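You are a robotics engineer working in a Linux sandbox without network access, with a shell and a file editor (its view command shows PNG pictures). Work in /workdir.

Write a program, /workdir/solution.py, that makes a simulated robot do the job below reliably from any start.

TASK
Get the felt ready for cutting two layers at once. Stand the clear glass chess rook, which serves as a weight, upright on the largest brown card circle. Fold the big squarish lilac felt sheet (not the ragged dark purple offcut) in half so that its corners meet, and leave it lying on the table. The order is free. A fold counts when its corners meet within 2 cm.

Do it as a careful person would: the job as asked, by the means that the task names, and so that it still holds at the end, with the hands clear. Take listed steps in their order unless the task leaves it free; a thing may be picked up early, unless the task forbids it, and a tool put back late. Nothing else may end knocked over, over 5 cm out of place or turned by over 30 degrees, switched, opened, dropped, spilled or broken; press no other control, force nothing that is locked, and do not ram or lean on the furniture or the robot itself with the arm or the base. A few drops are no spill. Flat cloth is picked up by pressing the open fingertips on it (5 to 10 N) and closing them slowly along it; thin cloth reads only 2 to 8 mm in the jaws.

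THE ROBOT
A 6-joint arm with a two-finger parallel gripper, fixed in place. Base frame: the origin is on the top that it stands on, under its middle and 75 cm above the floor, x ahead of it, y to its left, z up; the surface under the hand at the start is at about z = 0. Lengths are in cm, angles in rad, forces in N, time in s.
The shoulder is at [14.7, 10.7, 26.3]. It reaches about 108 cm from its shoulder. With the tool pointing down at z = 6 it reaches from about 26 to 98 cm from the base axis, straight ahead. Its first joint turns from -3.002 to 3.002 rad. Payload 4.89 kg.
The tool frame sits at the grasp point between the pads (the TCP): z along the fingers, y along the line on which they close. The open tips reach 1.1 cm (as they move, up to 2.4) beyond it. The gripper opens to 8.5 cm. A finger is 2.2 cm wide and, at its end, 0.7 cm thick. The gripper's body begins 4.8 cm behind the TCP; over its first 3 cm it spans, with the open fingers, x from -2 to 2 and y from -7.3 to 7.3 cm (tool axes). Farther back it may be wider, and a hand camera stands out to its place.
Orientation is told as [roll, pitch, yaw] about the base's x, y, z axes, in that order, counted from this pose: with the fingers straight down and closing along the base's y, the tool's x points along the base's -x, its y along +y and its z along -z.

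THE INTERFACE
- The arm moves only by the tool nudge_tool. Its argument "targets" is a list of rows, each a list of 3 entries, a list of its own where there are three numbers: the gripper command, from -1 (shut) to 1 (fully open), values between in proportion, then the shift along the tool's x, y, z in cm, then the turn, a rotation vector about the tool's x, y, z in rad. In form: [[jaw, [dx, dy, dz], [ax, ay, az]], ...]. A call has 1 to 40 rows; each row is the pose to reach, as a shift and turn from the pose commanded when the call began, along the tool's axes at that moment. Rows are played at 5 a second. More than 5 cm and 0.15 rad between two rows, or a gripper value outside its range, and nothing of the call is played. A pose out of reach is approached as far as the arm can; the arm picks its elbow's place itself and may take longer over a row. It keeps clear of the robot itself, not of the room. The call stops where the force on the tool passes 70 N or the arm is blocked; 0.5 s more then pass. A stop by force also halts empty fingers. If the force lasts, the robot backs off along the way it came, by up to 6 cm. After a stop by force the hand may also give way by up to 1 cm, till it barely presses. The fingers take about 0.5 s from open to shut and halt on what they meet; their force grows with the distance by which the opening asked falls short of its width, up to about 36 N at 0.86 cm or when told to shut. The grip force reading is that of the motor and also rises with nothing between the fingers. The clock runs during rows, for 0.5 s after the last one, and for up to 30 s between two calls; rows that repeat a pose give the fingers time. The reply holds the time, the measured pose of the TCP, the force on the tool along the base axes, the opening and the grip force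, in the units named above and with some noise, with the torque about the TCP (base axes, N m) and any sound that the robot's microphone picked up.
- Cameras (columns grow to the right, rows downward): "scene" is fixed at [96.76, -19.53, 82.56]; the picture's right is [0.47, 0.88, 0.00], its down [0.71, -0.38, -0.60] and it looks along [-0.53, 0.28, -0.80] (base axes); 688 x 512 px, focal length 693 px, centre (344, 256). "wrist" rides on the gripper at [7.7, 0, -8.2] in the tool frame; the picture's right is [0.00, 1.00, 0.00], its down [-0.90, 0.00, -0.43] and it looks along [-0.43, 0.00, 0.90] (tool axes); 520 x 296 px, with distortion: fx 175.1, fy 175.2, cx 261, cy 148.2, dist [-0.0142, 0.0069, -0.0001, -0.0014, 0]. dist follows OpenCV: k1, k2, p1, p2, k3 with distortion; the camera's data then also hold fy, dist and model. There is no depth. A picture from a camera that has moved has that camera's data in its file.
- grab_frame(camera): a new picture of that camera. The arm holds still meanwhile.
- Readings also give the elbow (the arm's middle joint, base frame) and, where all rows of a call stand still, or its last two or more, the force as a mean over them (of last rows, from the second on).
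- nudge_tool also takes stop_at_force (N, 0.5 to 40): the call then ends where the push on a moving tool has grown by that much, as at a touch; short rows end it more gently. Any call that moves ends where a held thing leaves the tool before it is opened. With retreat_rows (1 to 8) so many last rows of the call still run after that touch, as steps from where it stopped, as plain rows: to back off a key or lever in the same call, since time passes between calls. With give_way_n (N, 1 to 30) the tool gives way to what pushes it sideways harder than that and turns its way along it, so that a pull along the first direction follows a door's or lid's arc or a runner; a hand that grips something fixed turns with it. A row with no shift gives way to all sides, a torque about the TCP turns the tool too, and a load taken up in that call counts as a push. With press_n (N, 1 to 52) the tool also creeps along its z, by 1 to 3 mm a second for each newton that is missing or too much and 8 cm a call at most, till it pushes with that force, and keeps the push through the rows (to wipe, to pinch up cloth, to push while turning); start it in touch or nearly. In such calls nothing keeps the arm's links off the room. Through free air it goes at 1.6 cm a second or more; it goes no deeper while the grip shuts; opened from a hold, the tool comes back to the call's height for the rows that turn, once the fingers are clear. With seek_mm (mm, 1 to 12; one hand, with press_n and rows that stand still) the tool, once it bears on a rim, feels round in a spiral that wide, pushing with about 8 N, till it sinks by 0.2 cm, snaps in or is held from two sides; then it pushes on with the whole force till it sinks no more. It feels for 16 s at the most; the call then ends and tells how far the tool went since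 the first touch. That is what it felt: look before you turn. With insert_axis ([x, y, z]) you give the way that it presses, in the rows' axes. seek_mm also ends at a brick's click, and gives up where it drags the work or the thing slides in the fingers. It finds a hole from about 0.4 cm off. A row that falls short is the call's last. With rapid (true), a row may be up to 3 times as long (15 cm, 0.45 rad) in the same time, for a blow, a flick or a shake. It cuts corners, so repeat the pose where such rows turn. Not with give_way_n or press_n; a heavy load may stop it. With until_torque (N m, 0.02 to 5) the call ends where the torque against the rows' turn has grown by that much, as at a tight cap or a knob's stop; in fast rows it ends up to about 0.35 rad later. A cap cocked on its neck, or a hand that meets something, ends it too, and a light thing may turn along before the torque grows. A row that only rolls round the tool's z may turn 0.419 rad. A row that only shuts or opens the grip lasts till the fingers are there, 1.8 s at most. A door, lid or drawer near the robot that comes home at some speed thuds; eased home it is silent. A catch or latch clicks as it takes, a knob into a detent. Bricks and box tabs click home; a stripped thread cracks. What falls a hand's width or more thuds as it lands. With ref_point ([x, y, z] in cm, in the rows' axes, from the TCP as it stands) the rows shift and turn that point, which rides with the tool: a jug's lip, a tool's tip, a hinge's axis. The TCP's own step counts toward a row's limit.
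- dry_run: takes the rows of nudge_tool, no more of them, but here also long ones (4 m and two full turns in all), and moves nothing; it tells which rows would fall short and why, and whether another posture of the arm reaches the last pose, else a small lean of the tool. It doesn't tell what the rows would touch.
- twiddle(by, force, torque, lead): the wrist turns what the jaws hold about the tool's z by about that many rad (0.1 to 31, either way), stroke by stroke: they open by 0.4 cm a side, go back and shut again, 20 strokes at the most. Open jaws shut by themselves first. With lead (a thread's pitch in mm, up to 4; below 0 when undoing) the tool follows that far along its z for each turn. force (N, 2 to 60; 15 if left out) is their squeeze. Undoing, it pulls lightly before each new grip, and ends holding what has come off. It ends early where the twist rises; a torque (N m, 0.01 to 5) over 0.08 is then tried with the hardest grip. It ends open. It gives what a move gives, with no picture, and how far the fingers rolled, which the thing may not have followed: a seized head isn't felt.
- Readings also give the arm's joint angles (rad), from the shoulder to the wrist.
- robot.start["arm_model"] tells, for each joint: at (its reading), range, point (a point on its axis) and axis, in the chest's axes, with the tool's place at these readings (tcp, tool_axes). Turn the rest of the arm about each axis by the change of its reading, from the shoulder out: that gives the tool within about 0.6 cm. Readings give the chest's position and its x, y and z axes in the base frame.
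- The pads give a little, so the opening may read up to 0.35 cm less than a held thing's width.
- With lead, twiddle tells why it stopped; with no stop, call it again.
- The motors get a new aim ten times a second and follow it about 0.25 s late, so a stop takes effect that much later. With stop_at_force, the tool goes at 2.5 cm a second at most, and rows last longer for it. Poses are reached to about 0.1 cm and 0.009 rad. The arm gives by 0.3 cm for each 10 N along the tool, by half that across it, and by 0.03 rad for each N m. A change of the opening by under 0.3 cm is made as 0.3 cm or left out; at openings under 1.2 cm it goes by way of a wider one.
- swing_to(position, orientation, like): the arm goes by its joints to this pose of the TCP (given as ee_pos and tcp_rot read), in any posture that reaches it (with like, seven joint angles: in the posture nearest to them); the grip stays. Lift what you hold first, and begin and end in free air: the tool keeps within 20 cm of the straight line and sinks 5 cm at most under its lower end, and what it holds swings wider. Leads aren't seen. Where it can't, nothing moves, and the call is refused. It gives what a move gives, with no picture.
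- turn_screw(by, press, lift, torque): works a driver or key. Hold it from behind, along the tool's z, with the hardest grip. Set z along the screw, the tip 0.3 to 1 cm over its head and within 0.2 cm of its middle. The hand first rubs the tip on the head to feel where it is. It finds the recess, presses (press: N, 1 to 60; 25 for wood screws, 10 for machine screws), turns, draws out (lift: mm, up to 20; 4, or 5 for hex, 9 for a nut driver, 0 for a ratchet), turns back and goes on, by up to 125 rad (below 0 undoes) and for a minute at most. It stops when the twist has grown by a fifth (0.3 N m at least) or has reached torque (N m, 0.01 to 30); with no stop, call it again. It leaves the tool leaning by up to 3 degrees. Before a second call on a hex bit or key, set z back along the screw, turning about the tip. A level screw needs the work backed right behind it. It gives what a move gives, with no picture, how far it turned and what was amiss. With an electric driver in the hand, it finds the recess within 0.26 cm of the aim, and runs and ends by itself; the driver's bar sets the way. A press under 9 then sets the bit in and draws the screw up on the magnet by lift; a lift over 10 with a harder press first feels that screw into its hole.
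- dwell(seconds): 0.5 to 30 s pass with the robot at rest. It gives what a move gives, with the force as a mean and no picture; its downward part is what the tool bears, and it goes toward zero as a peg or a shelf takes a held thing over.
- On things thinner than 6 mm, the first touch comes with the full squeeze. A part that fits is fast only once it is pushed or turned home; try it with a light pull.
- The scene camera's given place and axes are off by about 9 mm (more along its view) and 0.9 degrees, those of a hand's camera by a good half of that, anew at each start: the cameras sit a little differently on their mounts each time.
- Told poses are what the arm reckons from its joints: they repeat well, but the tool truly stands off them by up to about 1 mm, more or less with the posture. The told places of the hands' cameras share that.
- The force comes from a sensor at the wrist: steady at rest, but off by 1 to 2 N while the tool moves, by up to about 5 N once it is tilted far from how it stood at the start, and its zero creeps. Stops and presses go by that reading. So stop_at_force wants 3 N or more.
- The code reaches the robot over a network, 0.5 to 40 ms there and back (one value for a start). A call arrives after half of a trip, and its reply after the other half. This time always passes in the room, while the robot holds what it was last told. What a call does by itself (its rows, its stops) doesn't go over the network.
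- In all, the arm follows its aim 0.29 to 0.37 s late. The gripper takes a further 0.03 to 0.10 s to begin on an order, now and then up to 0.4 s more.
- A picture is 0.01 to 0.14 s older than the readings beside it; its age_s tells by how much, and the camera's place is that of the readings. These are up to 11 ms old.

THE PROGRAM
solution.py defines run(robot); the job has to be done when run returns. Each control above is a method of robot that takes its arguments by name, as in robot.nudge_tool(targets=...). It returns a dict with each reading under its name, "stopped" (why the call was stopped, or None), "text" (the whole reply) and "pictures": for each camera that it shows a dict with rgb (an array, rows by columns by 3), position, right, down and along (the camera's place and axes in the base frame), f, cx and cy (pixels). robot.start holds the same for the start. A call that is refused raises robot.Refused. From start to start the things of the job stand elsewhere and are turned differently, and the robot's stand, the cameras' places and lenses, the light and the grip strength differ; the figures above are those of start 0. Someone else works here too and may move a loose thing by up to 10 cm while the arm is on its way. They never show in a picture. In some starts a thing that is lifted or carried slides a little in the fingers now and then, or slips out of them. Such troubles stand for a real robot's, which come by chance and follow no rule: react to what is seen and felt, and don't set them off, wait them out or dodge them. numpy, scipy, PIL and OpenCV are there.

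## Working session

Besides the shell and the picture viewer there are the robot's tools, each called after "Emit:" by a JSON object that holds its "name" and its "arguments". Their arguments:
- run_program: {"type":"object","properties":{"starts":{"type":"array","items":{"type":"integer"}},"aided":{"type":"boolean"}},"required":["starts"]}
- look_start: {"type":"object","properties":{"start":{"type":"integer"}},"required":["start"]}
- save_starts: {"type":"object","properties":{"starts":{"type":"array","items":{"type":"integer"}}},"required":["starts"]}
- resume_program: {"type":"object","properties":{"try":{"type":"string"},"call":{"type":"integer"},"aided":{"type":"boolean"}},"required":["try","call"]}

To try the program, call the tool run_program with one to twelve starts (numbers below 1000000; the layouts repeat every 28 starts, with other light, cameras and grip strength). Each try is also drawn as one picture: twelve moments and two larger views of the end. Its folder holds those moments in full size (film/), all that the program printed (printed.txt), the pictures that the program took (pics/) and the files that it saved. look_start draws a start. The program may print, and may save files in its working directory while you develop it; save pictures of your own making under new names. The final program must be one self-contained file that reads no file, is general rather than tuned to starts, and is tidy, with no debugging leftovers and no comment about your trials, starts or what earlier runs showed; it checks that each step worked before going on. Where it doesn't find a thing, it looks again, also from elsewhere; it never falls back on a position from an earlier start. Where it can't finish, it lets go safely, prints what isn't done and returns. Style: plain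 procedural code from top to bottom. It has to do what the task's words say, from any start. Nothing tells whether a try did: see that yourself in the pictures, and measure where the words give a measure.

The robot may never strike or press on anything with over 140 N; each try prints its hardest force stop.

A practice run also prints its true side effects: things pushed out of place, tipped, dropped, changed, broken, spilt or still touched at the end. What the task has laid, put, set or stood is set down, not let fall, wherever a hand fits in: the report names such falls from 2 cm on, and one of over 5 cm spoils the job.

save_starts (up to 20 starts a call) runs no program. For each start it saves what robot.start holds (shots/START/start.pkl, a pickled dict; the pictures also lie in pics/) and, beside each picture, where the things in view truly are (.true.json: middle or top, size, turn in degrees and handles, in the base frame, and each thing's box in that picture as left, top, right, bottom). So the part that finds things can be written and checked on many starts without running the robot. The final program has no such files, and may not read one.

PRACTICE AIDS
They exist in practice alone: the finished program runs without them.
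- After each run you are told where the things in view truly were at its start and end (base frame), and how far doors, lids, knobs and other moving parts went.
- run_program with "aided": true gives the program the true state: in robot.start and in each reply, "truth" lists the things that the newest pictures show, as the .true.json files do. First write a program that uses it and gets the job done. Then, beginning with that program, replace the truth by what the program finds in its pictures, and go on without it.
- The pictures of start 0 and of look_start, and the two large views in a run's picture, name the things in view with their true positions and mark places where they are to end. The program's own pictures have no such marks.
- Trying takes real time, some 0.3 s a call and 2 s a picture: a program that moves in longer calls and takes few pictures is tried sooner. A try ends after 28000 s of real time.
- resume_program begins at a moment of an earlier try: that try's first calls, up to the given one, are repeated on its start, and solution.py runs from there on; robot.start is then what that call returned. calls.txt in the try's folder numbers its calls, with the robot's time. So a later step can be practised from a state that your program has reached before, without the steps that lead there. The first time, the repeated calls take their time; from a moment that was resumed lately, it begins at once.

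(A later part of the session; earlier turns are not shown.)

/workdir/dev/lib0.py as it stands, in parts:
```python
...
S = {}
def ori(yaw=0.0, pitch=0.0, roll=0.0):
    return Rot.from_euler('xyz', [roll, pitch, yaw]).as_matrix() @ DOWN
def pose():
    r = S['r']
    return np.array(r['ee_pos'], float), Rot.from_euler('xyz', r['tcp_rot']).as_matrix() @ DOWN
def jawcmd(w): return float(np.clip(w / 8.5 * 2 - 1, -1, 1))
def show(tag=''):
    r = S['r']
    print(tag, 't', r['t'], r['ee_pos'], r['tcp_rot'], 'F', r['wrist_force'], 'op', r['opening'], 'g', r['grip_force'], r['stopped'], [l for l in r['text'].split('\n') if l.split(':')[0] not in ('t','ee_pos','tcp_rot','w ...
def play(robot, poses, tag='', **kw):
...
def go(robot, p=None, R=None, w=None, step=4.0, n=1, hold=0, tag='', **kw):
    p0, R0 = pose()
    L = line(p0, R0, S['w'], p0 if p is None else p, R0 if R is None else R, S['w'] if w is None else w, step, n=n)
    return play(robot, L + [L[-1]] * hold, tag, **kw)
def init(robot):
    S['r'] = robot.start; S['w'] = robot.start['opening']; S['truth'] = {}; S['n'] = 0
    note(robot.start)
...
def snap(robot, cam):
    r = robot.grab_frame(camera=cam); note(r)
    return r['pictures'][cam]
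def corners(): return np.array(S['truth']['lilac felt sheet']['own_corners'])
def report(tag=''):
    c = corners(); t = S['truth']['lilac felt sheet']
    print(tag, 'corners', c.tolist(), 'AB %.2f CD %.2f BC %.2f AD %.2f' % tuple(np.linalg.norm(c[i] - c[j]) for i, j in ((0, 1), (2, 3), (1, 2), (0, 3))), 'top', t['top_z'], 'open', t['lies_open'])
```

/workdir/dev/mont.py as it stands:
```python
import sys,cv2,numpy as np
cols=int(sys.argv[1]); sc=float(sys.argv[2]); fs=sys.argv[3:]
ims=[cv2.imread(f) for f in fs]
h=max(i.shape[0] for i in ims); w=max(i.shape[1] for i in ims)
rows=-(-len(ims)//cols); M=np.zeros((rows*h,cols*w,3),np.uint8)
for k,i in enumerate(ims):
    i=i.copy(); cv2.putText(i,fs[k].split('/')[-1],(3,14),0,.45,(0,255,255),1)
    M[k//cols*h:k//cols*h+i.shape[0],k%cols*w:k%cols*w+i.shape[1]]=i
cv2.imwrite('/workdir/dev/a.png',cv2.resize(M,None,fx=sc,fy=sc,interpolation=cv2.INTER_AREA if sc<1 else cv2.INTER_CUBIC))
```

View /workdir/dev/a.png

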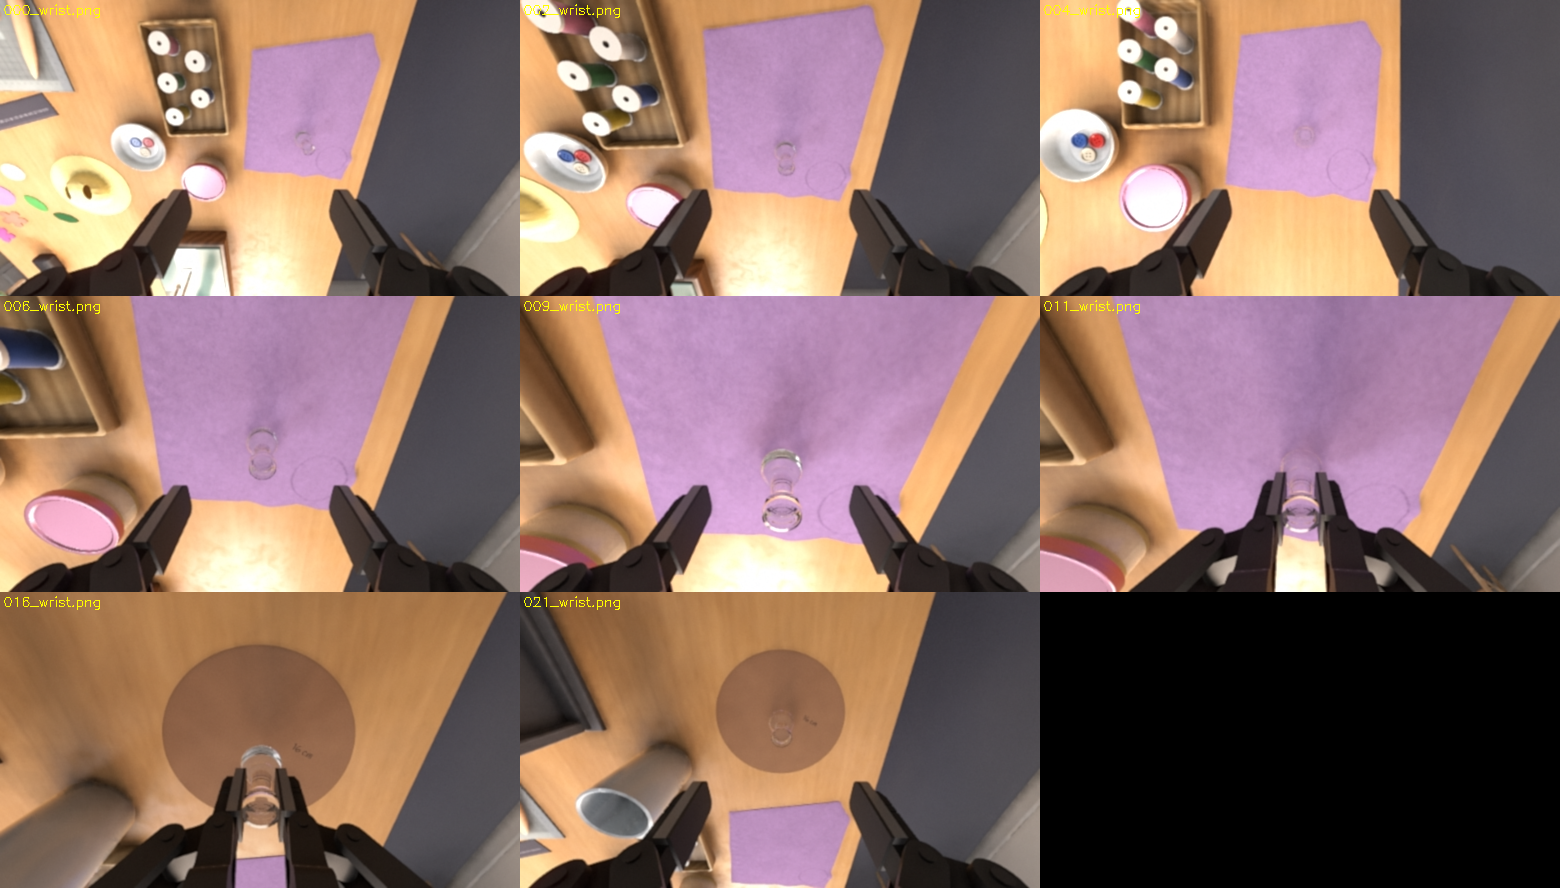

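```bash
cd /workdir && sed -i "s/'chest position','chest axes')\])/'chest position','chest axes') and not l.startswith(('joints allow','stopped in'))])/; s/r\['stopped'\], \[l/(r['stopped'] or '')[:70], [l/" dev/lib0.py && cat > dev/e2.py <<'E'
def run(robot):
    init(robot)
    A,B,C,D = corners()
    mid=(A+D)/2; e=(D-A); e[2]=0; e/=np.linalg.norm(e); n=np.array([e[1],-e[0],0])
    yaw=np.arctan2(n[1],n[0])-np.pi/2
    R=ori(yaw)
    g=mid+n*1.0
    go(robot,[g[0],g[1],10],R,4.0)
    go(robot,[g[0],g[1],3.2],R)
    go(robot,[g[0],g[1],1.0],R,step=0.2,stop_at_force=3,tag='touch')
    snap(robot,'wrist')
    go(robot,n=5,press_n=7,tag='press')
    go(robot,w=0,n=12,hold=2,press_n=7,tag='close')
    snap(robot,'wrist');snap(robot,'scene');report()
    go(robot,[g[0]+1,g[1],6],R,step=1,tag='lift')
    snap(robot,'wrist');snap(robot,'scene');report()
    go(robot,[g[0]+8,g[1],12],R,step=1,tag='lift')
    snap(robot,'wrist');snap(robot,'scene');report()
E
cat dev/lib0.py dev/e2.py > solution.py
```

```text
(no output)
```

Emit:
{"name": "resume_program", "arguments": {"try": "003_start6", "call": 19, "aided": true}}

```text
start 6: the program ran to its end; ended at 38 s after 14 calls; force stops 0; side effects: felt lilac is still touched; picture: runs/004_start6/film.png
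truly, at the start (base frame, cm): glass chess rook middle [65.7, 5.7, 2.6], turned -50.0 degrees; large card circle middle [35.0, 5.0, 0.0], its own corners [[29.3, -0.7, 0.0], [40.7, -0.7, 0.0], [40.7, 10.7, 0.0], [29.3, 10.7, 0.0]], 100% lying open; lilac felt sheet middle [62.0, 6.0, 0.1], its own corners [[50.9, -3.5, 0.1], [72.5, -5.8, 0.2], [75.2, 15.1, 0.1], [48.7, 14.5, 0.1]], 100% lying open; craft table top [36.0, -25.8, 0.0], turned 0.0 degrees; thread spool middle [57.7, -11.3, 2.4], turned 0.0 degrees; thread spool middle [52.7, -11.3, 2.4], turned 0.0 degrees; thread spool middle [60.5, -15.7, 2.4], turned 0.0 degrees; thread spool middle [55.5, -15.7, 2.4], turned 0.0 degrees; button tin lid middle [73.5, -13.0, 3.6], turned 0.0 degrees; wooden spool tray middle [56.0, -13.5, 1.1], turned 2.0 degrees; thread spool middle [50.5, -15.7, 2.4], turned 0.0 degrees; button tin middle [73.5, -13.0, 1.9], turned 0.0 degrees; pencil pot middle [41.5, -11.0, 4.5], turned 0.0 degrees; button middle [66.3, -23.3, 0.9], turned 30.0 degrees; button dish middle [67.0, -24.5, 1.2], turned 0.0 degrees; button middle [68.4, -24.5, 0.9], turned 0.0 degrees
truly, at the end (base frame, cm): glass chess rook middle [35.1, 5.1, 2.5], turned -51.0 degrees; large card circle middle [35.0, 5.0, 0.0], its own corners [[29.3, -0.7, 0.0], [40.7, -0.7, 0.0], [40.7, 10.7, 0.0], [29.3, 10.7, 0.0]], 100% lying open; lilac felt sheet middle [63.5, 5.8, 3.3], its own corners [[55.1, -2.0, 9.2], [72.3, -5.8, 0.2], [74.5, 15.1, 0.1], [54.1, 12.5, 10.5]], 75% lying open; craft table top [36.0, -25.8, 0.0], turned 0.0 degrees; thread spool middle [57.7, -11.3, 2.4], turned 0.0 degrees; thread spool middle [52.7, -11.3, 2.4], turned 0.0 degrees; wooden spool tray middle [56.0, -13.5, 1.1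], turned 2.0 degrees; thread spool middle [60.5, -15.7, 2.4], turned 0.0 degrees; thread spool middle [55.5, -15.7, 2.4], turned 0.0 degrees; thread spool middle [50.5, -15.7, 2.4], turned 0.0 degrees; button tin lid middle [73.5, -13.0, 3.6], turned 0.0 degrees; pencil pot middle [41.5, -11.0, 4.5], turned 0.0 degrees; button tin middle [73.5, -13.0, 1.9], turned 0.0 degrees; button dish middle [67.0, -24.5, 1.2], turned 0.0 degrees; brass pattern weight middle [33.1, -24.0, 0.5], turned 14.0 degrees; framed magnet board middle [27.0, -19.5, 6.4], turned 0.0 degrees
 t 24.0 [50.81, 5.68, 9.92] [-0.009, -0.003, -1.445] F [-1.1, -0.9, -0.4] op 4.04 g 0.1  []
 t 25.1 [50.79, 5.63, 3.22] [0.0, 0.0, -1.445] F [-0.1, -0.3, 0.2] op 4.04 g 0.1  []
touch t 27.1 [50.86, 5.61, 2.37] [0.007, 0.001, -1.45] F [-1.1, 0.1, 1.6] op 4.04 g 0.1 stopped in row 7: the force on the tool changed by as much as was aske []
press t 28.9 [50.87, 5.61, 2.33] [0.011, 0.002, -1.45] F [-0.5, 1.0, 6.5] op 4.04 g 0.6  ['mean force: [-1.19, 0.49, 5.37]']
close t 33.8 [50.94, 5.6, 2.53] [0.014, -0.002, -1.452] F [0.8, 0.0, 7.4] op 0.24 g 39.3  ['mean force: [1.29, 0.3, 7.51]']
 corners [[49.5, -3.0, 0.1], [70.9, -5.9, 0.2], [73.4, 15.0, 0.1], [47.4, 13.2, 0.1]] AB 21.60 CD 26.06 BC 21.05 AD 16.34 top 1.7 open 0.99
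lift t 35.4 [51.73, 5.6, 5.7] [-0.007, -0.002, -1.452] F [-1.4, -0.4, -1.5] op 0.24 g 39.1  []
 corners [[50.1, -2.9, 2.9], [71.2, -5.8, 0.2], [73.6, 15.1, 0.1], [48.1, 13.2, 3.4]] AB 21.47 CD 25.78 BC 21.04 AD 16.23 top 4.6 open 0.98
lift t 38.2 [58.77, 5.66, 12.02] [0.001, 0.002, -1.452] F [-0.9, 0.1, -0.3] op 0.24 g 38.9  []
 corners [[55.1, -2.0, 9.2], [72.3, -5.8, 0.2], [74.5, 15.1, 0.1], [54.1, 12.5, 10.5]] AB 19.78 CD 23.05 BC 21.02 AD 14.59 top 10.9 open 0.75
```

```bash
cd /workdir; d=$(ls -d runs/* | tail -1); ls $d/pics; python3 dev/mont.py 3 0.8 $(ls $d/pics/*wrist.png | tail -3) $(ls $d/pics/*scene.png | tail -3)
```

```text
023_scene.json
023_scene.png
028_wrist.json
028_wrist.png
032_wrist.json
032_wrist.png
033_scene.json
033_scene.png
035_wrist.json
035_wrist.png
036_scene.json
036_scene.png
038_wrist.json
038_wrist.png
039_scene.json
039_scene.png
```

View /workdir/dev/a.png

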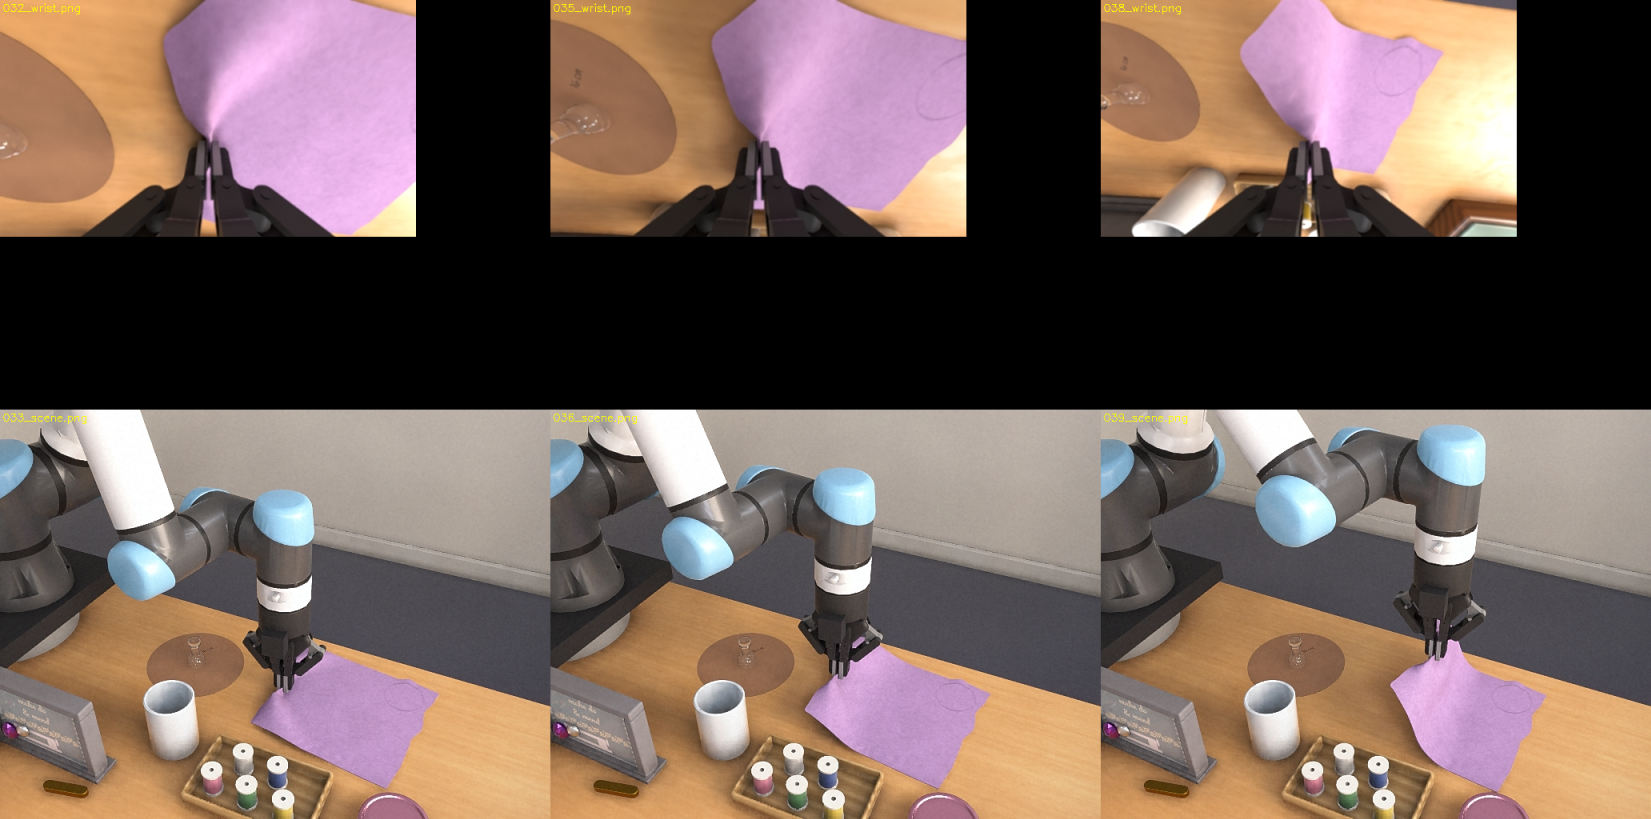

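```bash
cd /workdir && cat > dev/e3.py <<'E'
def run(robot):
    init(robot)
    A,B,C,D = corners()
    mid=(B+C)/2; e=(C-B); e[2]=0; e/=np.linalg.norm(e); n=np.array([e[1],-e[0],0])
    yaw=np.arctan2(n[1],n[0])-np.pi/2
    def T(tip,tilt,yw=yaw):
        R=ori(yw)@Rot.from_rotvec([tilt,0,0]).as_matrix()
        return np.array(tip)-R[:,2]*2.3,R
    print(T(mid,0.5))
    p,R=T(mid-n*8+[0,0,8],0.5,yaw+0.1); go(robot,p,R,step=1)
    snap(robot,'wrist');snap(robot,'scene');report()
    p,R=T(mid-n*2+[0,0,2],0.85); go(robot,p,R,step=1)
    snap(robot,'wrist');snap(robot,'scene');report()
    go(robot,w=2.5,n=5)
    snap(robot,'wrist');snap(robot,'scene');report()
    p,R=T(mid+n*4+[0,0,4],0.85); go(robot,p,R,step=1)
    go(robot,[mid[0]-6,mid[1],14],ori(yaw))
    snap(robot,'wrist');snap(robot,'scene');report()
    S['r']=robot.dwell(seconds=3);snap(robot,'scene');report()
E
cat dev/lib0.py dev/e3.py > solution.py; sed -i "s/S\['w'\] = robot.start\['opening'\]/S['w'] = robot.start['opening'] if robot.start['grip_force']<15 else 0/" dev/lib0.py solution.py; tail -1 runs/004_start6/calls.txt
cat > dev/last.py <<'E'
import sys,glob,cv2,numpy as np
n=int(sys.argv[1]); box=eval(sys.argv[2]) if len(sys.argv)>2 else (250,230,620,500)
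d=sorted(glob.glob('/workdir/runs/*'))[-1]
W=sorted(glob.glob(d+'/pics/*wrist.png'))[-n:]; C=sorted(glob.glob(d+'/pics/*scene.png'))[-n:]
w=min(520,1700//n)
def rs(i): return cv2.resize(i,(w,int(i.shape[0]*w/i.shape[1])),interpolation=cv2.INTER_AREA)
cv2.imwrite('/workdir/dev/a.png',np.vstack([np.hstack([rs(cv2.imread(f)) for f in W]),np.hstack([rs(cv2.imread(f)[box[1]:box[3],box[0]:box[2]]) for f in C])]))
E
```

```text
33 38.2 s grab_frame
```

Emit:
{"name": "resume_program", "arguments": {"try": "004_start6", "call": 33, "aided": true}}

```text
start 6: the program ran to its end; ended at 53 s after 15 calls; force stops 0; side effects: none; picture: runs/005_start6/film.png
truly, at the start (base frame, cm): glass chess rook middle [65.7, 5.7, 2.6], turned -50.0 degrees; large card circle middle [35.0, 5.0, 0.0], its own corners [[29.3, -0.7, 0.0], [40.7, -0.7, 0.0], [40.7, 10.7, 0.0], [29.3, 10.7, 0.0]], 100% lying open; lilac felt sheet middle [62.0, 6.0, 0.1], its own corners [[50.9, -3.5, 0.1], [72.5, -5.8, 0.2], [75.2, 15.1, 0.1], [48.7, 14.5, 0.1]], 100% lying open; craft table top [36.0, -25.8, 0.0], turned 0.0 degrees; thread spool middle [57.7, -11.3, 2.4], turned 0.0 degrees; thread spool middle [52.7, -11.3, 2.4], turned 0.0 degrees; thread spool middle [60.5, -15.7, 2.4], turned 0.0 degrees; thread spool middle [55.5, -15.7, 2.4], turned 0.0 degrees; button tin lid middle [73.5, -13.0, 3.6], turned 0.0 degrees; wooden spool tray middle [56.0, -13.5, 1.1], turned 2.0 degrees; thread spool middle [50.5, -15.7, 2.4], turned 0.0 degrees; button tin middle [73.5, -13.0, 1.9], turned 0.0 degrees; pencil pot middle [41.5, -11.0, 4.5], turned 0.0 degrees; button middle [66.3, -23.3, 0.9], turned 30.0 degrees; button dish middle [67.0, -24.5, 1.2], turned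 0.0 degrees; button middle [68.4, -24.5, 0.9], turned 0.0 degrees
truly, at the end (base frame, cm): glass chess rook middle [35.1, 5.1, 2.5], turned -51.0 degrees; large card circle middle [35.0, 5.0, 0.0], its own corners [[29.3, -0.7, 0.0], [40.7, -0.7, 0.0], [40.7, 10.7, 0.0], [29.3, 10.7, 0.0]], 100% lying open; lilac felt sheet middle [66.9, 5.6, 1.2], its own corners [[70.3, -4.1, 1.1], [72.4, -5.8, 0.2], [74.5, 15.1, 0.1], [72.9, 13.4, 0.3]], 54% lying open; craft table top [36.0, -25.8, 0.0], turned 0.0 degrees; button tin lid middle [73.5, -13.0, 3.6], turned 0.0 degrees; thread spool middle [57.7, -11.3, 2.4], turned 0.0 degrees; button tin middle [73.5, -13.0, 1.9], turned 0.0 degrees; thread spool middle [60.5, -15.7, 2.4], turned 0.0 degrees; thread spool middle [52.7, -11.3, 2.4], turned 0.0 degrees; wooden spool tray middle [56.0, -13.5, 1.1], turned 2.0 degrees; thread spool middle [55.5, -15.7, 2.4], turned 0.0 degrees; thread spool middle [50.5, -15.7, 2.4], turned 0.0 degrees; button middle [66.3, -23.3, 0.9], turned 30.0 degrees; pencil pot middle [41.5, -11.0, 4.5], turned 0.0 degrees; button dish middle [67.0, -24.5, 1.2], turned 0.0 degrees; button middle [68.4, -24.5, 0.9], turned 0.0 degrees
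(array([74.49662002,  4.53456631,  2.16843989]), array([[ 0.10468478,  0.87276064, -0.47679131],
       [ 0.99450545, -0.09186954,  0.05018856],
       [ 0.        , -0.47942554, -0.87758256]]))
 t 40.6 [66.49, 5.56, 10.09] [-0.504, 0.004, -1.569] F [1.5, -0.2, 0.8] op 0.24 g 38.6  []
 corners [[61.3, -1.6, 10.5], [72.4, -5.8, 0.2], [74.5, 15.1, 0.1], [63.1, 12.7, 11.8]] AB 15.71 CD 16.51 BC 21.01 AD 14.47 top 11.8 open 0.57
 t 43.4 [73.18, 4.61, 3.69] [-0.848, -0.005, -1.676] F [2.8, 2.4, 2.3] op 0.24 g 39.0  []
 corners [[70.2, -3.0, 5.8], [72.4, -5.8, 0.2], [74.5, 15.1, 0.1], [72.6, 12.1, 6.2]] AB 6.64 CD 7.06 BC 21.01 AD 15.29 top 6.2 open 0.48
 t 45.1 [73.18, 4.61, 3.67] [-0.848, -0.005, -1.676] F [3.0, 2.3, 2.5] op 2.52 g 0.1  ['mean force: [3.05, 2.41, 2.45]']
 corners [[70.3, -4.1, 1.2], [72.4, -5.8, 0.2], [74.5, 15.1, 0.1], [72.9, 13.4, 0.2]] AB 2.88 CD 2.34 BC 21.01 AD 17.72 top 3.8 open 0.54
 t 47.1 [77.29, 4.21, 5.11] [-0.846, 0.002, -1.676] F [2.5, 1.9, 0.5] op 2.52 g 0.0  ['out of reach, approached as far as the arm can: row 6 (row 6: joint 3 at its end (1 is at the shoulder); short by 1.0 cm and 0.0 rad)']
 t 49.4 [67.37, 4.66, 14.0] [0.002, -0.002, -1.679] F [0.3, -0.5, -0.4] op 2.52 g 0.1  []
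 corners [[70.3, -4.1, 1.1], [72.4, -5.8, 0.2], [74.5, 15.1, 0.1], [72.9, 13.4, 0.3]] AB 2.85 CD 2.34 BC 21.01 AD 17.71 top 3.8 open 0.54
 corners [[70.3, -4.1, 1.1], [72.4, -5.8, 0.2], [74.5, 15.1, 0.1], [72.9, 13.4, 0.3]] AB 2.85 CD 2.34 BC 21.01 AD 17.71 top 3.8 open 0.54
```

```bash
cd /workdir; python3 dev/last.py 4
```

```text
(no output)
```

View /workdir/dev/a.png

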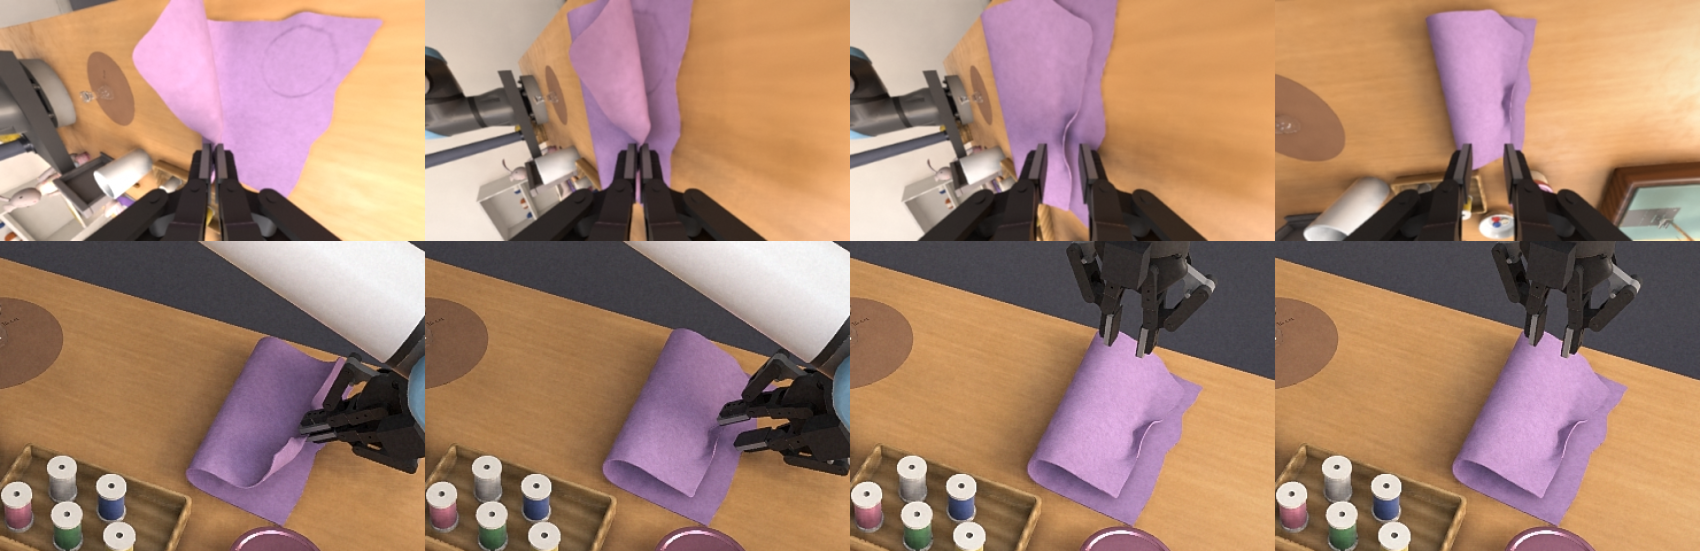

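```bash
cd /workdir && cat > dev/e4.py <<'E'
def rook(robot,pics=True):
    c = corners(); m = c.mean(0)
    card = np.array(S['truth']['large card circle']['centre'])
    go(robot, [m[0]-18, m[1], 24], ori(0,0.2), 8.5); snap(robot, 'wrist')
    go(robot, [m[0]+1, m[1], 17], ori(), 8.5); snap(robot, 'wrist')
    go(robot, [m[0], m[1]+1, 15], ori(1.57), 8.5); snap(robot, 'wrist')
    go(robot, [m[0], m[1], 15], ori(0), 8.5)
    go(robot, [m[0], m[1]-1, 15], ori(-1.57), 8.5); snap(robot, 'wrist')
    rk = np.array(S['truth']['glass chess rook']['centre']); print('ROOK',rk)
    go(robot, [rk[0], rk[1]-1, 8], ori(-1.57), 8.5); snap(robot, 'wrist')
    rk = np.array(S['truth']['glass chess rook']['centre']); print('ROOK',rk)
    go(robot, [rk[0]+1, rk[1], 8], ori(), 8.5); snap(robot, 'wrist')
    rk = np.array(S['truth']['glass chess rook']['centre']); print('ROOK',rk)
    go(robot, [rk[0], rk[1], 4.5], ori(), 6, step=2); snap(robot, 'wrist')
    go(robot, w=0, n=6, hold=1)
    go(robot, [rk[0], rk[1], 6.2], ori(), step=1)
    go(robot, [card[0], card[1], 6.2], ori(), step=2); snap(robot, 'wrist')
    go(robot, [card[0], card[1], 3.5], ori(), step=0.25, stop_at_force=3)
    go(robot, w=8.5, n=6)
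    go(robot, [card[0]+1, card[1], 10], ori()); snap(robot, 'wrist'); snap(robot, 'scene')
def run(robot):
    init(robot)
    rook(robot)
    report('flat')
    A,B,C,D = corners()
    def frame(P,Q):
        e=(Q-P); e[2]=0; e/=np.linalg.norm(e); n=np.array([e[1],-e[0],0]); m=(P+Q)/2; m[2]=0
        return m,n,np.arctan2(n[1],n[0])-np.pi/2
    m0,n0,y0=frame(B,C); m1,n1,y1=frame(A,D)
    def T(tip,tilt,yw):
        R=ori(yw)@Rot.from_rotvec([-tilt,0,0]).as_matrix()
        return np.array(tip)-R[:,2]*2.4,R
    R=ori(y0); W=4.0; depth=2.5
    g=m0-n0*(depth-W/2)
    go(robot,[g[0],g[1],10],R,W);snap(robot,'wrist')
    go(robot,[g[0],g[1],3.0],R)
    go(robot,[g[0],g[1],1.0],R,step=0.2,stop_at_force=3,tag='touch')
    go(robot,n=4,press_n=7,tag='press')
    p,_=pose(); g=m0-n0*depth
    go(robot,[g[0],g[1],p[2]],R,w=0,n=12,hold=2,press_n=7,tag='close')
    snap(robot,'wrist');snap(robot,'scene');report()
    end=m1+n1*1.5
    def path(a):
        s=(1-np.cos(a))/2
        p,R=T(g+(end-g)*s+[0,0,9.0*np.sin(a)+2*s],0.9*s,y0+(y1-y0)*s); return p,R,0
    play(robot,[path(a) for a in np.linspace(0.1,2.0,18)],'arc')
    snap(robot,'wrist');snap(robot,'scene');report()
    A,B,C,D = corners(); m1,n1,y1=frame(A,D); end=m1+n1*1.5
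    play(robot,[path(a) for a in np.linspace(2.1,np.pi,12)],'arc')
    snap(robot,'wrist');snap(robot,'scene');report()
    go(robot,w=2.0,n=5)
    p,R=pose()
    go(robot,p-R[:,2]*5,R,step=1)
    go(robot,[m1[0]+8,m1[1],17],ori(0,0.2),8.5)
    snap(robot,'wrist');snap(robot,'scene');report('END')
    A,B,C,D = corners(); print('END B-A',B-A,'C-D',C-D)
E
cat dev/lib0.py dev/e4.py > solution.py; sed -i "s/^def show(tag=''):/def show(tag=''):\n    if not tag: return/" dev/lib0.py solution.py
```

```text
(no output)
```

Emit:
{"name": "run_program", "arguments": {"starts": [6,8,3,4], "aided": true}}

```text
start 6: the program ran to its end; ended at 58 s after 43 calls; force stops 0; side effects: none; picture: runs/006_start6/film.png
truly, at the start (base frame, cm): glass chess rook middle [65.7, 5.7, 2.6], turned -50.0 degrees; large card circle middle [35.0, 5.0, 0.0], its own corners [[29.3, -0.7, 0.0], [40.7, -0.7, 0.0], [40.7, 10.7, 0.0], [29.3, 10.7, 0.0]], 100% lying open; lilac felt sheet middle [62.0, 6.0, 0.1], its own corners [[50.9, -3.5, 0.1], [72.5, -5.8, 0.2], [75.2, 15.1, 0.1], [48.7, 14.5, 0.1]], 100% lying open; craft table top [36.0, -25.8, 0.0], turned 0.0 degrees; thread spool middle [57.7, -11.3, 2.4], turned 0.0 degrees; thread spool middle [52.7, -11.3, 2.4], turned 0.0 degrees; thread spool middle [60.5, -15.7, 2.4], turned 0.0 degrees; thread spool middle [55.5, -15.7, 2.4], turned 0.0 degrees; button tin lid middle [73.5, -13.0, 3.6], turned 0.0 degrees; wooden spool tray middle [56.0, -13.5, 1.1], turned 2.0 degrees; thread spool middle [50.5, -15.7, 2.4], turned 0.0 degrees; button tin middle [73.5, -13.0, 1.9], turned 0.0 degrees; pencil pot middle [41.5, -11.0, 4.5], turned 0.0 degrees; button middle [66.3, -23.3, 0.9], turned 30.0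 degrees; button dish middle [67.0, -24.5, 1.2], turned 0.0 degrees; button middle [68.4, -24.5, 0.9], turned 0.0 degrees
truly, at the end (base frame, cm): glass chess rook middle [35.0, 5.0, 2.5], turned -50.0 degrees; large card circle middle [35.0, 5.0, 0.0], its own corners [[29.3, -0.7, 0.0], [40.7, -0.7, 0.0], [40.7, 10.7, 0.0], [29.3, 10.7, 0.0]], 100% lying open; lilac felt sheet middle [62.2, 5.8, 0.1], its own corners [[51.7, -4.3, 0.1], [73.5, -5.3, 0.1], [75.0, 15.5, 0.1], [48.5, 13.6, 0.1]], 100% lying open; craft table top [36.0, -25.8, 0.0], turned 0.0 degrees; thread spool middle [57.7, -11.3, 2.4], turned 0.0 degrees; thread spool middle [52.7, -11.3, 2.4], turned 0.0 degrees; wooden spool tray middle [56.0, -13.5, 1.1], turned 2.0 degrees; thread spool middle [55.5, -15.7, 2.4], turned 0.0 degrees; thread spool middle [60.5, -15.7, 2.4], turned 0.0 degrees; thread spool middle [50.5, -15.7, 2.4], turned 0.0 degrees; pencil pot middle [41.5, -11.0, 4.5], turned 0.0 degrees; button tin lid middle [73.5, -13.0, 3.6], turned 0.0 degrees; button tin middle [73.5, -13.0, 1.9], turned 0.0 degrees; button middle [66.3, -23.3, 0.9], turned 30.0 degrees; button dish middle [67.0, -24.5, 1.2], turned 0.0 degrees; button middle [68.4, -24.5, 0.9], turned 0.0 degrees
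ROOK [65.7  5.7  2.6]
ROOK [65.7  5.7  2.6]
ROOK [65.7  5.7  2.6]
flat corners [[50.9, -3.5, 0.1], [72.5, -5.8, 0.2], [75.2, 15.1, 0.1], [48.7, 14.5, 0.1]] AB 21.72 CD 26.51 BC 21.07 AD 18.13 top 0.4 open 1.0
touch t 39.9 [73.36, 4.71, 2.39] [0.003, -0.002, -1.701] F [-0.1, 0.5, 0.5] op 4.04 g 0.1 stopped in row 7: the force on the tool changed by as much as was aske []
press t 41.4 [73.4, 4.72, 2.35] [-0.002, 0.0, -1.693] F [-1.6, 0.6, 6.1] op 4.08 g 1.6  ['mean force: [-1.5, 0.35, 5.95]']
close t 45.0 [71.55, 4.9, 2.56] [0.009, 0.005, -1.7] F [2.2, 0.3, 5.7] op 0.2 g 40.7  ['mean force: [1.95, -0.05, 6.66]']
 corners [[51.8, -4.4, 0.1], [73.6, -4.8, 0.1], [73.8, 12.6, 6.0], [48.7, 13.5, 0.2]] AB 21.80 CD 25.78 BC 18.37 AD 18.17 top 6.0 open 0.98
arc t 49.4 [55.63, 5.52, 11.31] [0.626, 0.002, -1.53] F [-1.0, -0.7, -1.3] op 0.2 g 40.6  []
 corners [[51.5, -4.5, 0.1], [62.4, -2.4, 12.1], [56.2, 15.1, 12.3], [48.1, 13.3, 0.1]] AB 16.35 CD 14.75 BC 18.57 AD 18.12 top 12.3 open 0.53
arc t 51.7 [50.86, 4.41, 7.9] [0.847, -0.005, -1.4] F [-2.1, 0.5, -2.0] op 0.2 g 41.2  ["out of reach, approached as far as the arm can: row 7 (row 7: the arm would meet the robot's body; short by 0.5 cm and 0.017 rad)"]
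 corners [[51.5, -4.5, 0.1], [57.2, -2.6, 11.2], [50.7, 13.5, 10.6], [48.1, 13.3, 0.1]] AB 12.62 CD 10.82 BC 17.37 AD 18.12 top 11.2 open 0.48
END corners [[51.7, -4.3, 0.1], [73.5, -5.3, 0.1], [75.0, 15.5, 0.1], [48.5, 13.6, 0.1]] AB 21.82 CD 26.57 BC 20.85 AD 18.18 top 0.9 open 1.0
END B-A [21.8 -1.   0. ] C-D [26.5  1.9  0. ]

start 8: the program ran to its end; ended at 58 s after 43 calls; force stops 0; side effects: none; picture: runs/006_start8/film.png
truly, at the start (base frame, cm): glass chess rook middle [59.9, 0.1, 2.6], turned -17.0 degrees; large card circle middle [40.0, 0.0, 0.0], its own corners [[34.3, -5.7, 0.0], [45.7, -5.7, 0.0], [45.7, 5.7, 0.0], [34.3, 5.7, 0.0]], 100% lying open; lilac felt sheet middle [67.0, 1.0, 0.1], its own corners [[56.0, -8.5, 0.1], [77.6, -10.7, 0.2], [80.2, 10.2, 0.1], [53.7, 9.4, 0.1]], 100% lying open; thread spool middle [57.7, -16.3, 2.4], turned 0.0 degrees; thread spool middle [62.7, -16.3, 2.4], turned 0.0 degrees; thread spool middle [60.5, -20.7, 2.4], turned 0.0 degrees; thread spool middle [55.5, -20.7, 2.4], turned 0.0 degrees; pencil pot middle [46.5, -16.0, 4.5], turned 0.0 degrees; thread spool middle [65.5, -20.7, 2.4], turned 0.0 degrees; wooden spool tray middle [61.0, -18.5, 1.1], turned 2.0 degrees; button tin lid middle [78.5, -18.0, 3.6], turned 0.0 degrees; button tin middle [78.5, -18.0, 1.9], turned 0.0 degrees; button middle [71.3, -28.3, 0.9], turned 30.0 degrees; button dish middle [72.0, -29.5, 1.2], turned 0.0 degrees; button middle [71.3, -30.7, 0.9], turned 60.0 degrees; button middle [73.4, -29.5, 0.9], turned 0.0 degrees
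truly, at the end (base frame, cm): glass chess rook middle [40.1, -0.1, 2.5], turned -18.0 degrees; large card circle middle [40.0, 0.0, 0.0], its own corners [[34.3, -5.7, 0.0], [45.7, -5.7, 0.0], [45.7, 5.7, 0.0], [34.3, 5.7, 0.0]], 100% lying open; lilac felt sheet middle [60.2, 1.8, 1.3], its own corners [[55.3, -8.4, 0.1], [56.9, -9.4, 0.3], [54.9, 11.3, 0.3], [51.8, 9.4, 0.1]], 53% lying open; thread spool middle [62.7, -16.3, 2.4], turned 0.0 degrees; thread spool middle [57.7, -16.3, 2.4], turned 0.0 degrees; wooden spool tray middle [61.0, -18.5, 1.1], turned 2.0 degrees; thread spool middle [60.5, -20.7, 2.4], turned 0.0 degrees; pencil pot middle [46.5, -16.0, 4.5], turned 0.0 degrees; thread spool middle [65.5, -20.7, 2.4], turned 0.0 degrees; thread spool middle [55.5, -20.7, 2.4], turned 0.0 degrees; button tin lid middle [78.5, -18.0, 3.6], turned 0.0 degrees; button tin middle [78.5, -18.0, 1.9], turned 0.0 degrees; button middle [71.3, -28.3, 0.9], turned 30.0 degrees; button dish middle [72.0, -29.5, 1.2], turned 0.0 degrees; button middle [73.4, -29.5, 0.9], turned 0.0 degrees; button middle [71.3, -30.7, 0.9], turned 60.0 degrees
truly, parts that move: presser foot lever turns from 0 (shut) to 60 (open) degrees: 0 at the start, 0 to 0 on the way, 0 at the end
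ROOK [59.9  0.1  2.6]
ROOK [59.9  0.1  2.6]
ROOK [59.9  0.1  2.6]
flat corners [[56.0, -8.5, 0.1], [77.6, -10.7, 0.2], [80.2, 10.2, 0.1], [53.7, 9.4, 0.1]] AB 21.71 CD 26.51 BC 21.06 AD 18.05 top 0.3 open 1.0
touch t 39.0 [78.45, -0.23, 2.45] [0.005, -0.003, -1.693] F [0.0, 0.1, 0.9] op 4.03 g 0.1 stopped in row 5: the force on the tool changed by as much as was aske []
press t 40.5 [78.45, -0.2, 2.41] [0.003, -0.003, -1.693] F [0.3, 0.8, 6.4] op 4.09 g 1.4  ['mean force: [-0.36, 0.19, 5.92]']
close t 43.9 [76.5, 0.08, 2.58] [0.007, 0.005, -1.702] F [0.8, -0.3, 7.8] op 0.24 g 10.8  ['mean force: [1.13, -0.21, 7.35]']
 corners [[56.6, -9.2, 0.1], [78.3, -9.3, 0.1], [79.7, 9.9, 0.1], [53.3, 8.7, 0.1]] AB 21.70 CD 26.43 BC 19.25 AD 18.20 top 1.7 open 1.0
arc t 48.3 [60.7, 0.33, 11.31] [0.63, -0.002, -1.515] F [-1.9, 2.7, -0.8] op 0.21 g 10.7  []
 corners [[55.2, -8.4, 0.1], [64.1, -9.0, 10.9], [64.2, 9.5, 13.4], [51.8, 9.4, 0.1]] AB 14.01 CD 18.18 BC 18.67 AD 18.12 top 13.4 open 0.56
arc t 51.4 [53.18, 0.43, 4.13] [0.899, 0.003, -1.379] F [-2.3, 3.6, -0.9] op 0.21 g 10.3  ["out of reach, approached as far as the arm can: row 12 (row 12: the arm would meet the robot's body; short by 0.7 cm and 0.0 rad)"]
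 corners [[55.3, -8.4, 0.1], [53.0, -8.5, 2.1], [53.7, 8.8, 8.7], [51.8, 9.4, 0.1]] AB 3.05 CD 8.83 BC 18.53 AD 18.14 top 8.7 open 0.48
END corners [[55.3, -8.4, 0.1], [56.9, -9.4, 0.3], [54.9, 11.3, 0.3], [51.8, 9.4, 0.1]] AB 1.90 CD 3.64 BC 20.80 AD 18.14 top 3.9 open 0.53
END B-A [ 1.6 -1.   0.2] C-D [3.1 1.9 0.2]

start 3: the program ran to its end; ended at 60 s after 43 calls; force stops 0; side effects: none; picture: runs/006_start3/film.png
truly, at the start (base frame, cm): glass chess rook middle [69.1, -9.3, 2.6], turned -136.0 degrees; large card circle middle [35.0, 0.0, 0.0], its own corners [[29.3, -5.7, 0.0], [40.7, -5.7, 0.0], [40.7, 5.7, 0.0], [29.3, 5.7, 0.0]], 100% lying open; lilac felt sheet middle [62.0, 1.0, 0.1], its own corners [[51.0, -8.6, 0.1], [72.6, -10.7, 0.1], [75.1, 10.2, 0.1], [48.6, 9.4, 0.1]], 100% lying open; craft table top [36.0, -30.8, 0.0], turned 0.0 degrees; small card circle middle [46.1, -45.4, 0.3], its own corners [[44.7, -46.8, 0.3], [47.5, -46.8, 0.3], [47.5, -44.1, 0.3], [44.7, -44.1, 0.3]], 100% lying open; wooden stuffing stick middle [49.7, -41.5, 0.9], turned -18.0 degrees; medium card circle middle [40.7, -49.5, 0.3], its own corners [[38.5, -51.7, 0.3], [42.8, -51.7, 0.3], [42.8, -47.3, 0.3], [38.5, -47.3, 0.3]], 100% lying open; cutting mat middle [34.4, -55.4, 0.2], turned 0.0 degrees; short pencil middle [30.5, -50.5, 0.7], turned 12.0 degrees; brass pattern weight middle [33.1, -29.0, 0.5], turned 14.0 degrees; purple felt offcut middle [22.8, -44.4, 0.5], its own corners [[12.2, -47.7, 0.4], [32.9, -49.6, 0.4], [36.3, -37.5, 0.4], [9.8, -44.8, 0.3]], 100% lying open; framed magnet board middle [27.0, -24.5, 6.4], turned 0.0 degrees; drawing compass middle [20.1, -39.9, 0.7], turned 0.0 degrees; thread spool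 middle [50.5, -20.7, 2.4], turned 0.0 degrees; metal ruler middle [63.2, -58.8, 0.1], turned 104.0 degrees; thread spool middle [55.5, -20.7, 2.4], turned 0.0 degrees
truly, at the end (base frame, cm): glass chess rook middle [35.0, -0.1, 2.5], turned -135.0 degrees; large card circle middle [35.0, 0.0, 0.0], its own corners [[29.3, -5.7, 0.0], [40.7, -5.7, 0.0], [40.7, 5.7, 0.0], [29.3, 5.7, 0.0]], 100% lying open; lilac felt sheet middle [56.9, 0.8, 1.2], its own corners [[51.1, -9.4, 0.1], [52.9, -9.6, 0.3], [53.7, 11.2, 0.2], [48.3, 8.5, 0.1]], 56% lying open; craft table top [36.0, -30.8, 0.0], turned 0.0 degrees; thread spool middle [57.7, -16.3, 2.4], turned 0.0 degrees; thread spool middle [52.7, -16.3, 2.4], turned 0.0 degrees; wooden spool tray middle [56.0, -18.5, 1.1], turned 2.0 degrees; thread spool middle [55.5, -20.7, 2.4], turned 0.0 degrees; thread spool middle [60.5, -20.7, 2.4], turned 0.0 degrees; pencil pot middle [41.5, -16.0, 4.5], turned 0.0 degrees; thread spool middle [50.5, -20.7, 2.4], turned 0.0 degrees; button tin lid middle [73.5, -18.0, 3.6], turned 0.0 degrees; button tin middle [73.5, -18.0, 1.9], turned 0.0 degrees; button middle [66.3, -28.3, 0.9], turned 30.0 degrees; button dish middle [67.0, -29.5, 1.2], turned 0.0 degrees; button middle [68.4, -29.5, 0.9], turned 0.0 degrees
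ROOK [69.1 -9.3  2.6]
ROOK [69.1 -9.3  2.6]
ROOK [69.1 -9.3  2.6]
flat corners [[51.0, -8.6, 0.1], [72.6, -10.7, 0.2], [75.1, 10.2, 0.1], [48.6, 9.4, 0.1]] AB 21.70 CD 26.51 BC 21.05 AD 18.16 top 0.3 open 1.0
touch t 42.0 [73.39, -0.15, 2.37] [0.0, 0.003, -1.689] F [-0.4, 0.0, 1.7] op 4.08 g 0.6 stopped in row 6: the force on the tool changed by as much as was aske []
press t 43.5 [73.4, -0.17, 2.33] [-0.004, 0.002, -1.69] F [-0.7, -0.5, 6.6] op 4.08 g 1.0  ['mean force: [-0.52, -0.34, 5.45]']
close t 46.9 [71.43, 0.01, 2.54] [0.009, -0.003, -1.691] F [1.6, -0.5, 6.8] op 0.27 g 22.1  ['mean force: [2.09, -0.39, 7.44]']
 corners [[51.4, -9.2, 0.1], [73.2, -10.0, 0.1], [74.4, 8.7, 4.1], [48.5, 8.8, 0.1]] AB 21.81 CD 26.21 BC 19.16 AD 18.23 top 4.1 open 0.99
arc t 51.2 [55.66, 0.38, 11.33] [0.628, 0.003, -1.511] F [0.3, -0.7, 1.4] op 0.24 g 22.4  []
 corners [[51.1, -9.4, 0.1], [61.4, -8.2, 12.1], [55.8, 10.0, 12.2], [48.3, 8.5, 0.1]] AB 15.86 CD 14.31 BC 19.04 AD 18.12 top 12.2 open 0.52
arc t 53.4 [50.74, -0.45, 7.84] [0.847, 0.0, -1.435] F [-0.1, -1.0, 1.7] op 0.24 g 22.4  ["out of reach, approached as far as the arm can: row 7 (row 7: the arm would meet the robot's body; short by 0.3 cm and 0.0 rad)"]
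 corners [[51.1, -9.4, 0.1], [56.0, -8.3, 10.9], [50.5, 8.7, 10.2], [48.2, 8.5, 0.1]] AB 11.91 CD 10.36 BC 17.88 AD 18.13 top 10.9 open 0.48
END corners [[51.1, -9.4, 0.1], [52.9, -9.6, 0.3], [53.7, 11.2, 0.2], [48.3, 8.5, 0.1]] AB 1.82 CD 6.04 BC 20.82 AD 18.12 top 3.9 open 0.56
END B-A [ 1.8 -0.2  0.2] C-D [5.4 2.7 0.1]

start 4: the program ran to its end; ended at 61 s after 43 calls; force stops 0; side effects: none; picture: runs/006_start4/film.png
truly, at the start (base frame, cm): glass chess rook middle [79.2, 6.7, 2.6], turned 165.0 degrees; large card circle middle [40.0, 0.0, 0.0], its own corners [[34.3, -5.7, 0.0], [45.7, -5.7, 0.0], [45.7, 5.7, 0.0], [34.3, 5.7, 0.0]], 100% lying open; lilac felt sheet middle [67.0, 1.0, 0.1], its own corners [[56.0, -8.6, 0.1], [77.6, -10.7, 0.2], [80.2, 10.2, 0.1], [53.7, 9.4, 0.1]], 100% lying open; craft table top [41.0, -30.8, 0.0], turned 0.0 degrees; framed magnet board middle [32.0, -24.5, 6.4], turned 0.0 degrees; bead-head pin middle [22.0, -31.3, 5.9], turned 0.0 degrees; bead-head pin middle [23.5, -28.3, 4.8], turned 0.0 degrees; bead-head pin middle [21.9, -30.0, 5.4], turned 0.0 degrees; dome magnet middle [28.8, -26.1, 4.1], turned 0.0 degrees; bead-head pin middle [21.7, -32.7, 5.2], turned 0.0 degrees; bead-head pin middle [20.6, -29.9, 5.0], turned 0.0 degrees; bead-head pin middle [20.8, -31.4, 5.0], turned 0.0 degrees; bead-head pin middle [19.9, -31.2, 5.3], turned 0.0 degrees; bead-head pin middle [21.5, -27.4, 3.9], turned 0.0 degrees; bead-head pin middle [20.4, -30.5, 4.6], turned 0.0 degrees; crystal magnet middle [26.1, -26.2, 2.8], turned 0.0 degrees
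truly, at the end (base frame, cm): glass chess rook middle [40.0, -0.1, 2.5], turned 164.0 degrees; large card circle middle [40.0, 0.0, 0.0], its own corners [[34.3, -5.7, 0.0], [45.7, -5.7, 0.0], [45.7, 5.7, 0.0], [34.3, 5.7, 0.0]], 100% lying open; lilac felt sheet middle [60.0, 2.5, 1.3], its own corners [[56.7, -8.4, 0.1], [59.0, -9.1, 0.3], [53.3, 10.9, 0.2], [50.2, 8.6, 0.1]], 55% lying open; thread spool middle [62.7, -16.3, 2.4], turned 0.0 degrees; thread spool middle [57.7, -16.3, 2.4], turned 0.0 degrees; wooden spool tray middle [61.0, -18.5, 1.1], turned 2.0 degrees; thread spool middle [60.5, -20.7, 2.4], turned 0.0 degrees; pencil pot middle [46.5, -16.0, 4.5], turned 0.0 degrees; thread spool middle [65.5, -20.7, 2.4], turned 0.0 degrees; thread spool middle [55.5, -20.7, 2.4], turned 0.0 degrees; button tin lid middle [78.5, -18.0, 3.6], turned 0.0 degrees; button tin middle [78.5, -18.0, 1.9], turned 0.0 degrees; button middle [71.3, -28.3, 0.9], turned 30.0 degrees; button dish middle [72.0, -29.5, 1.2], turned 0.0 degrees; button middle [73.4, -29.5, 0.9], turned 0.0 degrees; button middle [71.3, -30.7, 0.9], turned 60.0 degrees
truly, parts that move: presser foot lever turns from 0 (shut) to 60 (open) degrees: 0 at the start, 0 to 0 on the way, 0 at the end; presser foot slides from 0 (shut) to 9 (open) mm: 0 at the start, 0 to 0 on the way, 0 at the end
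ROOK [79.2  6.7  2.6]
ROOK [79.2  6.7  2.6]
ROOK [79.2  6.7  2.6]
flat corners [[56.0, -8.6, 0.1], [77.6, -10.7, 0.2], [80.2, 10.2, 0.1], [53.7, 9.4, 0.1]] AB 21.70 CD 26.51 BC 21.06 AD 18.15 top 0.3 open 1.0
touch t 41.9 [78.44, -0.2, 2.39] [0.005, 0.0, -1.693] F [0.5, 0.1, 1.2] op 3.99 g 0.0 stopped in row 6: the force on the tool changed by as much as was aske []
press t 43.3 [78.46, -0.21, 2.35] [0.004, 0.0, -1.693] F [-0.7, 0.4, 6.2] op 3.99 g 1.1  ['mean force: [-0.44, 0.22, 5.43]']
close t 46.8 [76.53, 0.06, 2.53] [0.004, -0.004, -1.693] F [1.1, 0.0, 8.2] op 0.24 g 36.9  ['mean force: [1.24, 0.0, 7.68]']
 corners [[56.4, -8.7, 0.1], [78.1, -9.7, 0.1], [79.0, 8.1, 5.3], [53.7, 9.2, 0.3]] AB 21.72 CD 25.81 BC 18.57 AD 18.10 top 5.3 open 0.98
arc t 51.2 [60.62, 0.47, 11.31] [0.634, 0.004, -1.524] F [0.7, -1.2, 1.8] op 0.21 g 36.9  []
 corners [[56.0, -8.5, 0.1], [67.0, -8.1, 11.0], [61.1, 9.5, 13.6], [51.5, 9.1, 0.1]] AB 15.49 CD 16.57 BC 18.74 AD 18.17 top 13.6 open 0.56
arc t 54.4 [53.42, 0.14, 3.59] [0.895, 0.003, -1.319] F [-0.3, -1.6, 2.6] op 0.21 g 36.7  []
 corners [[56.6, -8.4, 0.1], [56.5, -8.7, 5.1], [51.0, 8.2, 6.9], [50.1, 8.6, 0.1]] AB 5.01 CD 6.87 BC 17.86 AD 18.20 top 6.9 open 0.5
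END corners [[56.7, -8.4, 0.1], [59.0, -9.1, 0.3], [53.3, 10.9, 0.2], [50.2, 8.6, 0.1]] AB 2.41 CD 3.86 BC 20.80 AD 18.20 top 4.0 open 0.55
END B-A [ 2.3 -0.7  0.2] C-D [3.1 2.3 0.1]
```

```bash
cd /workdir; ls runs
```

```text
003_start6
004_start6
005_start6
006_start3
006_start4
006_start6
006_start8
```

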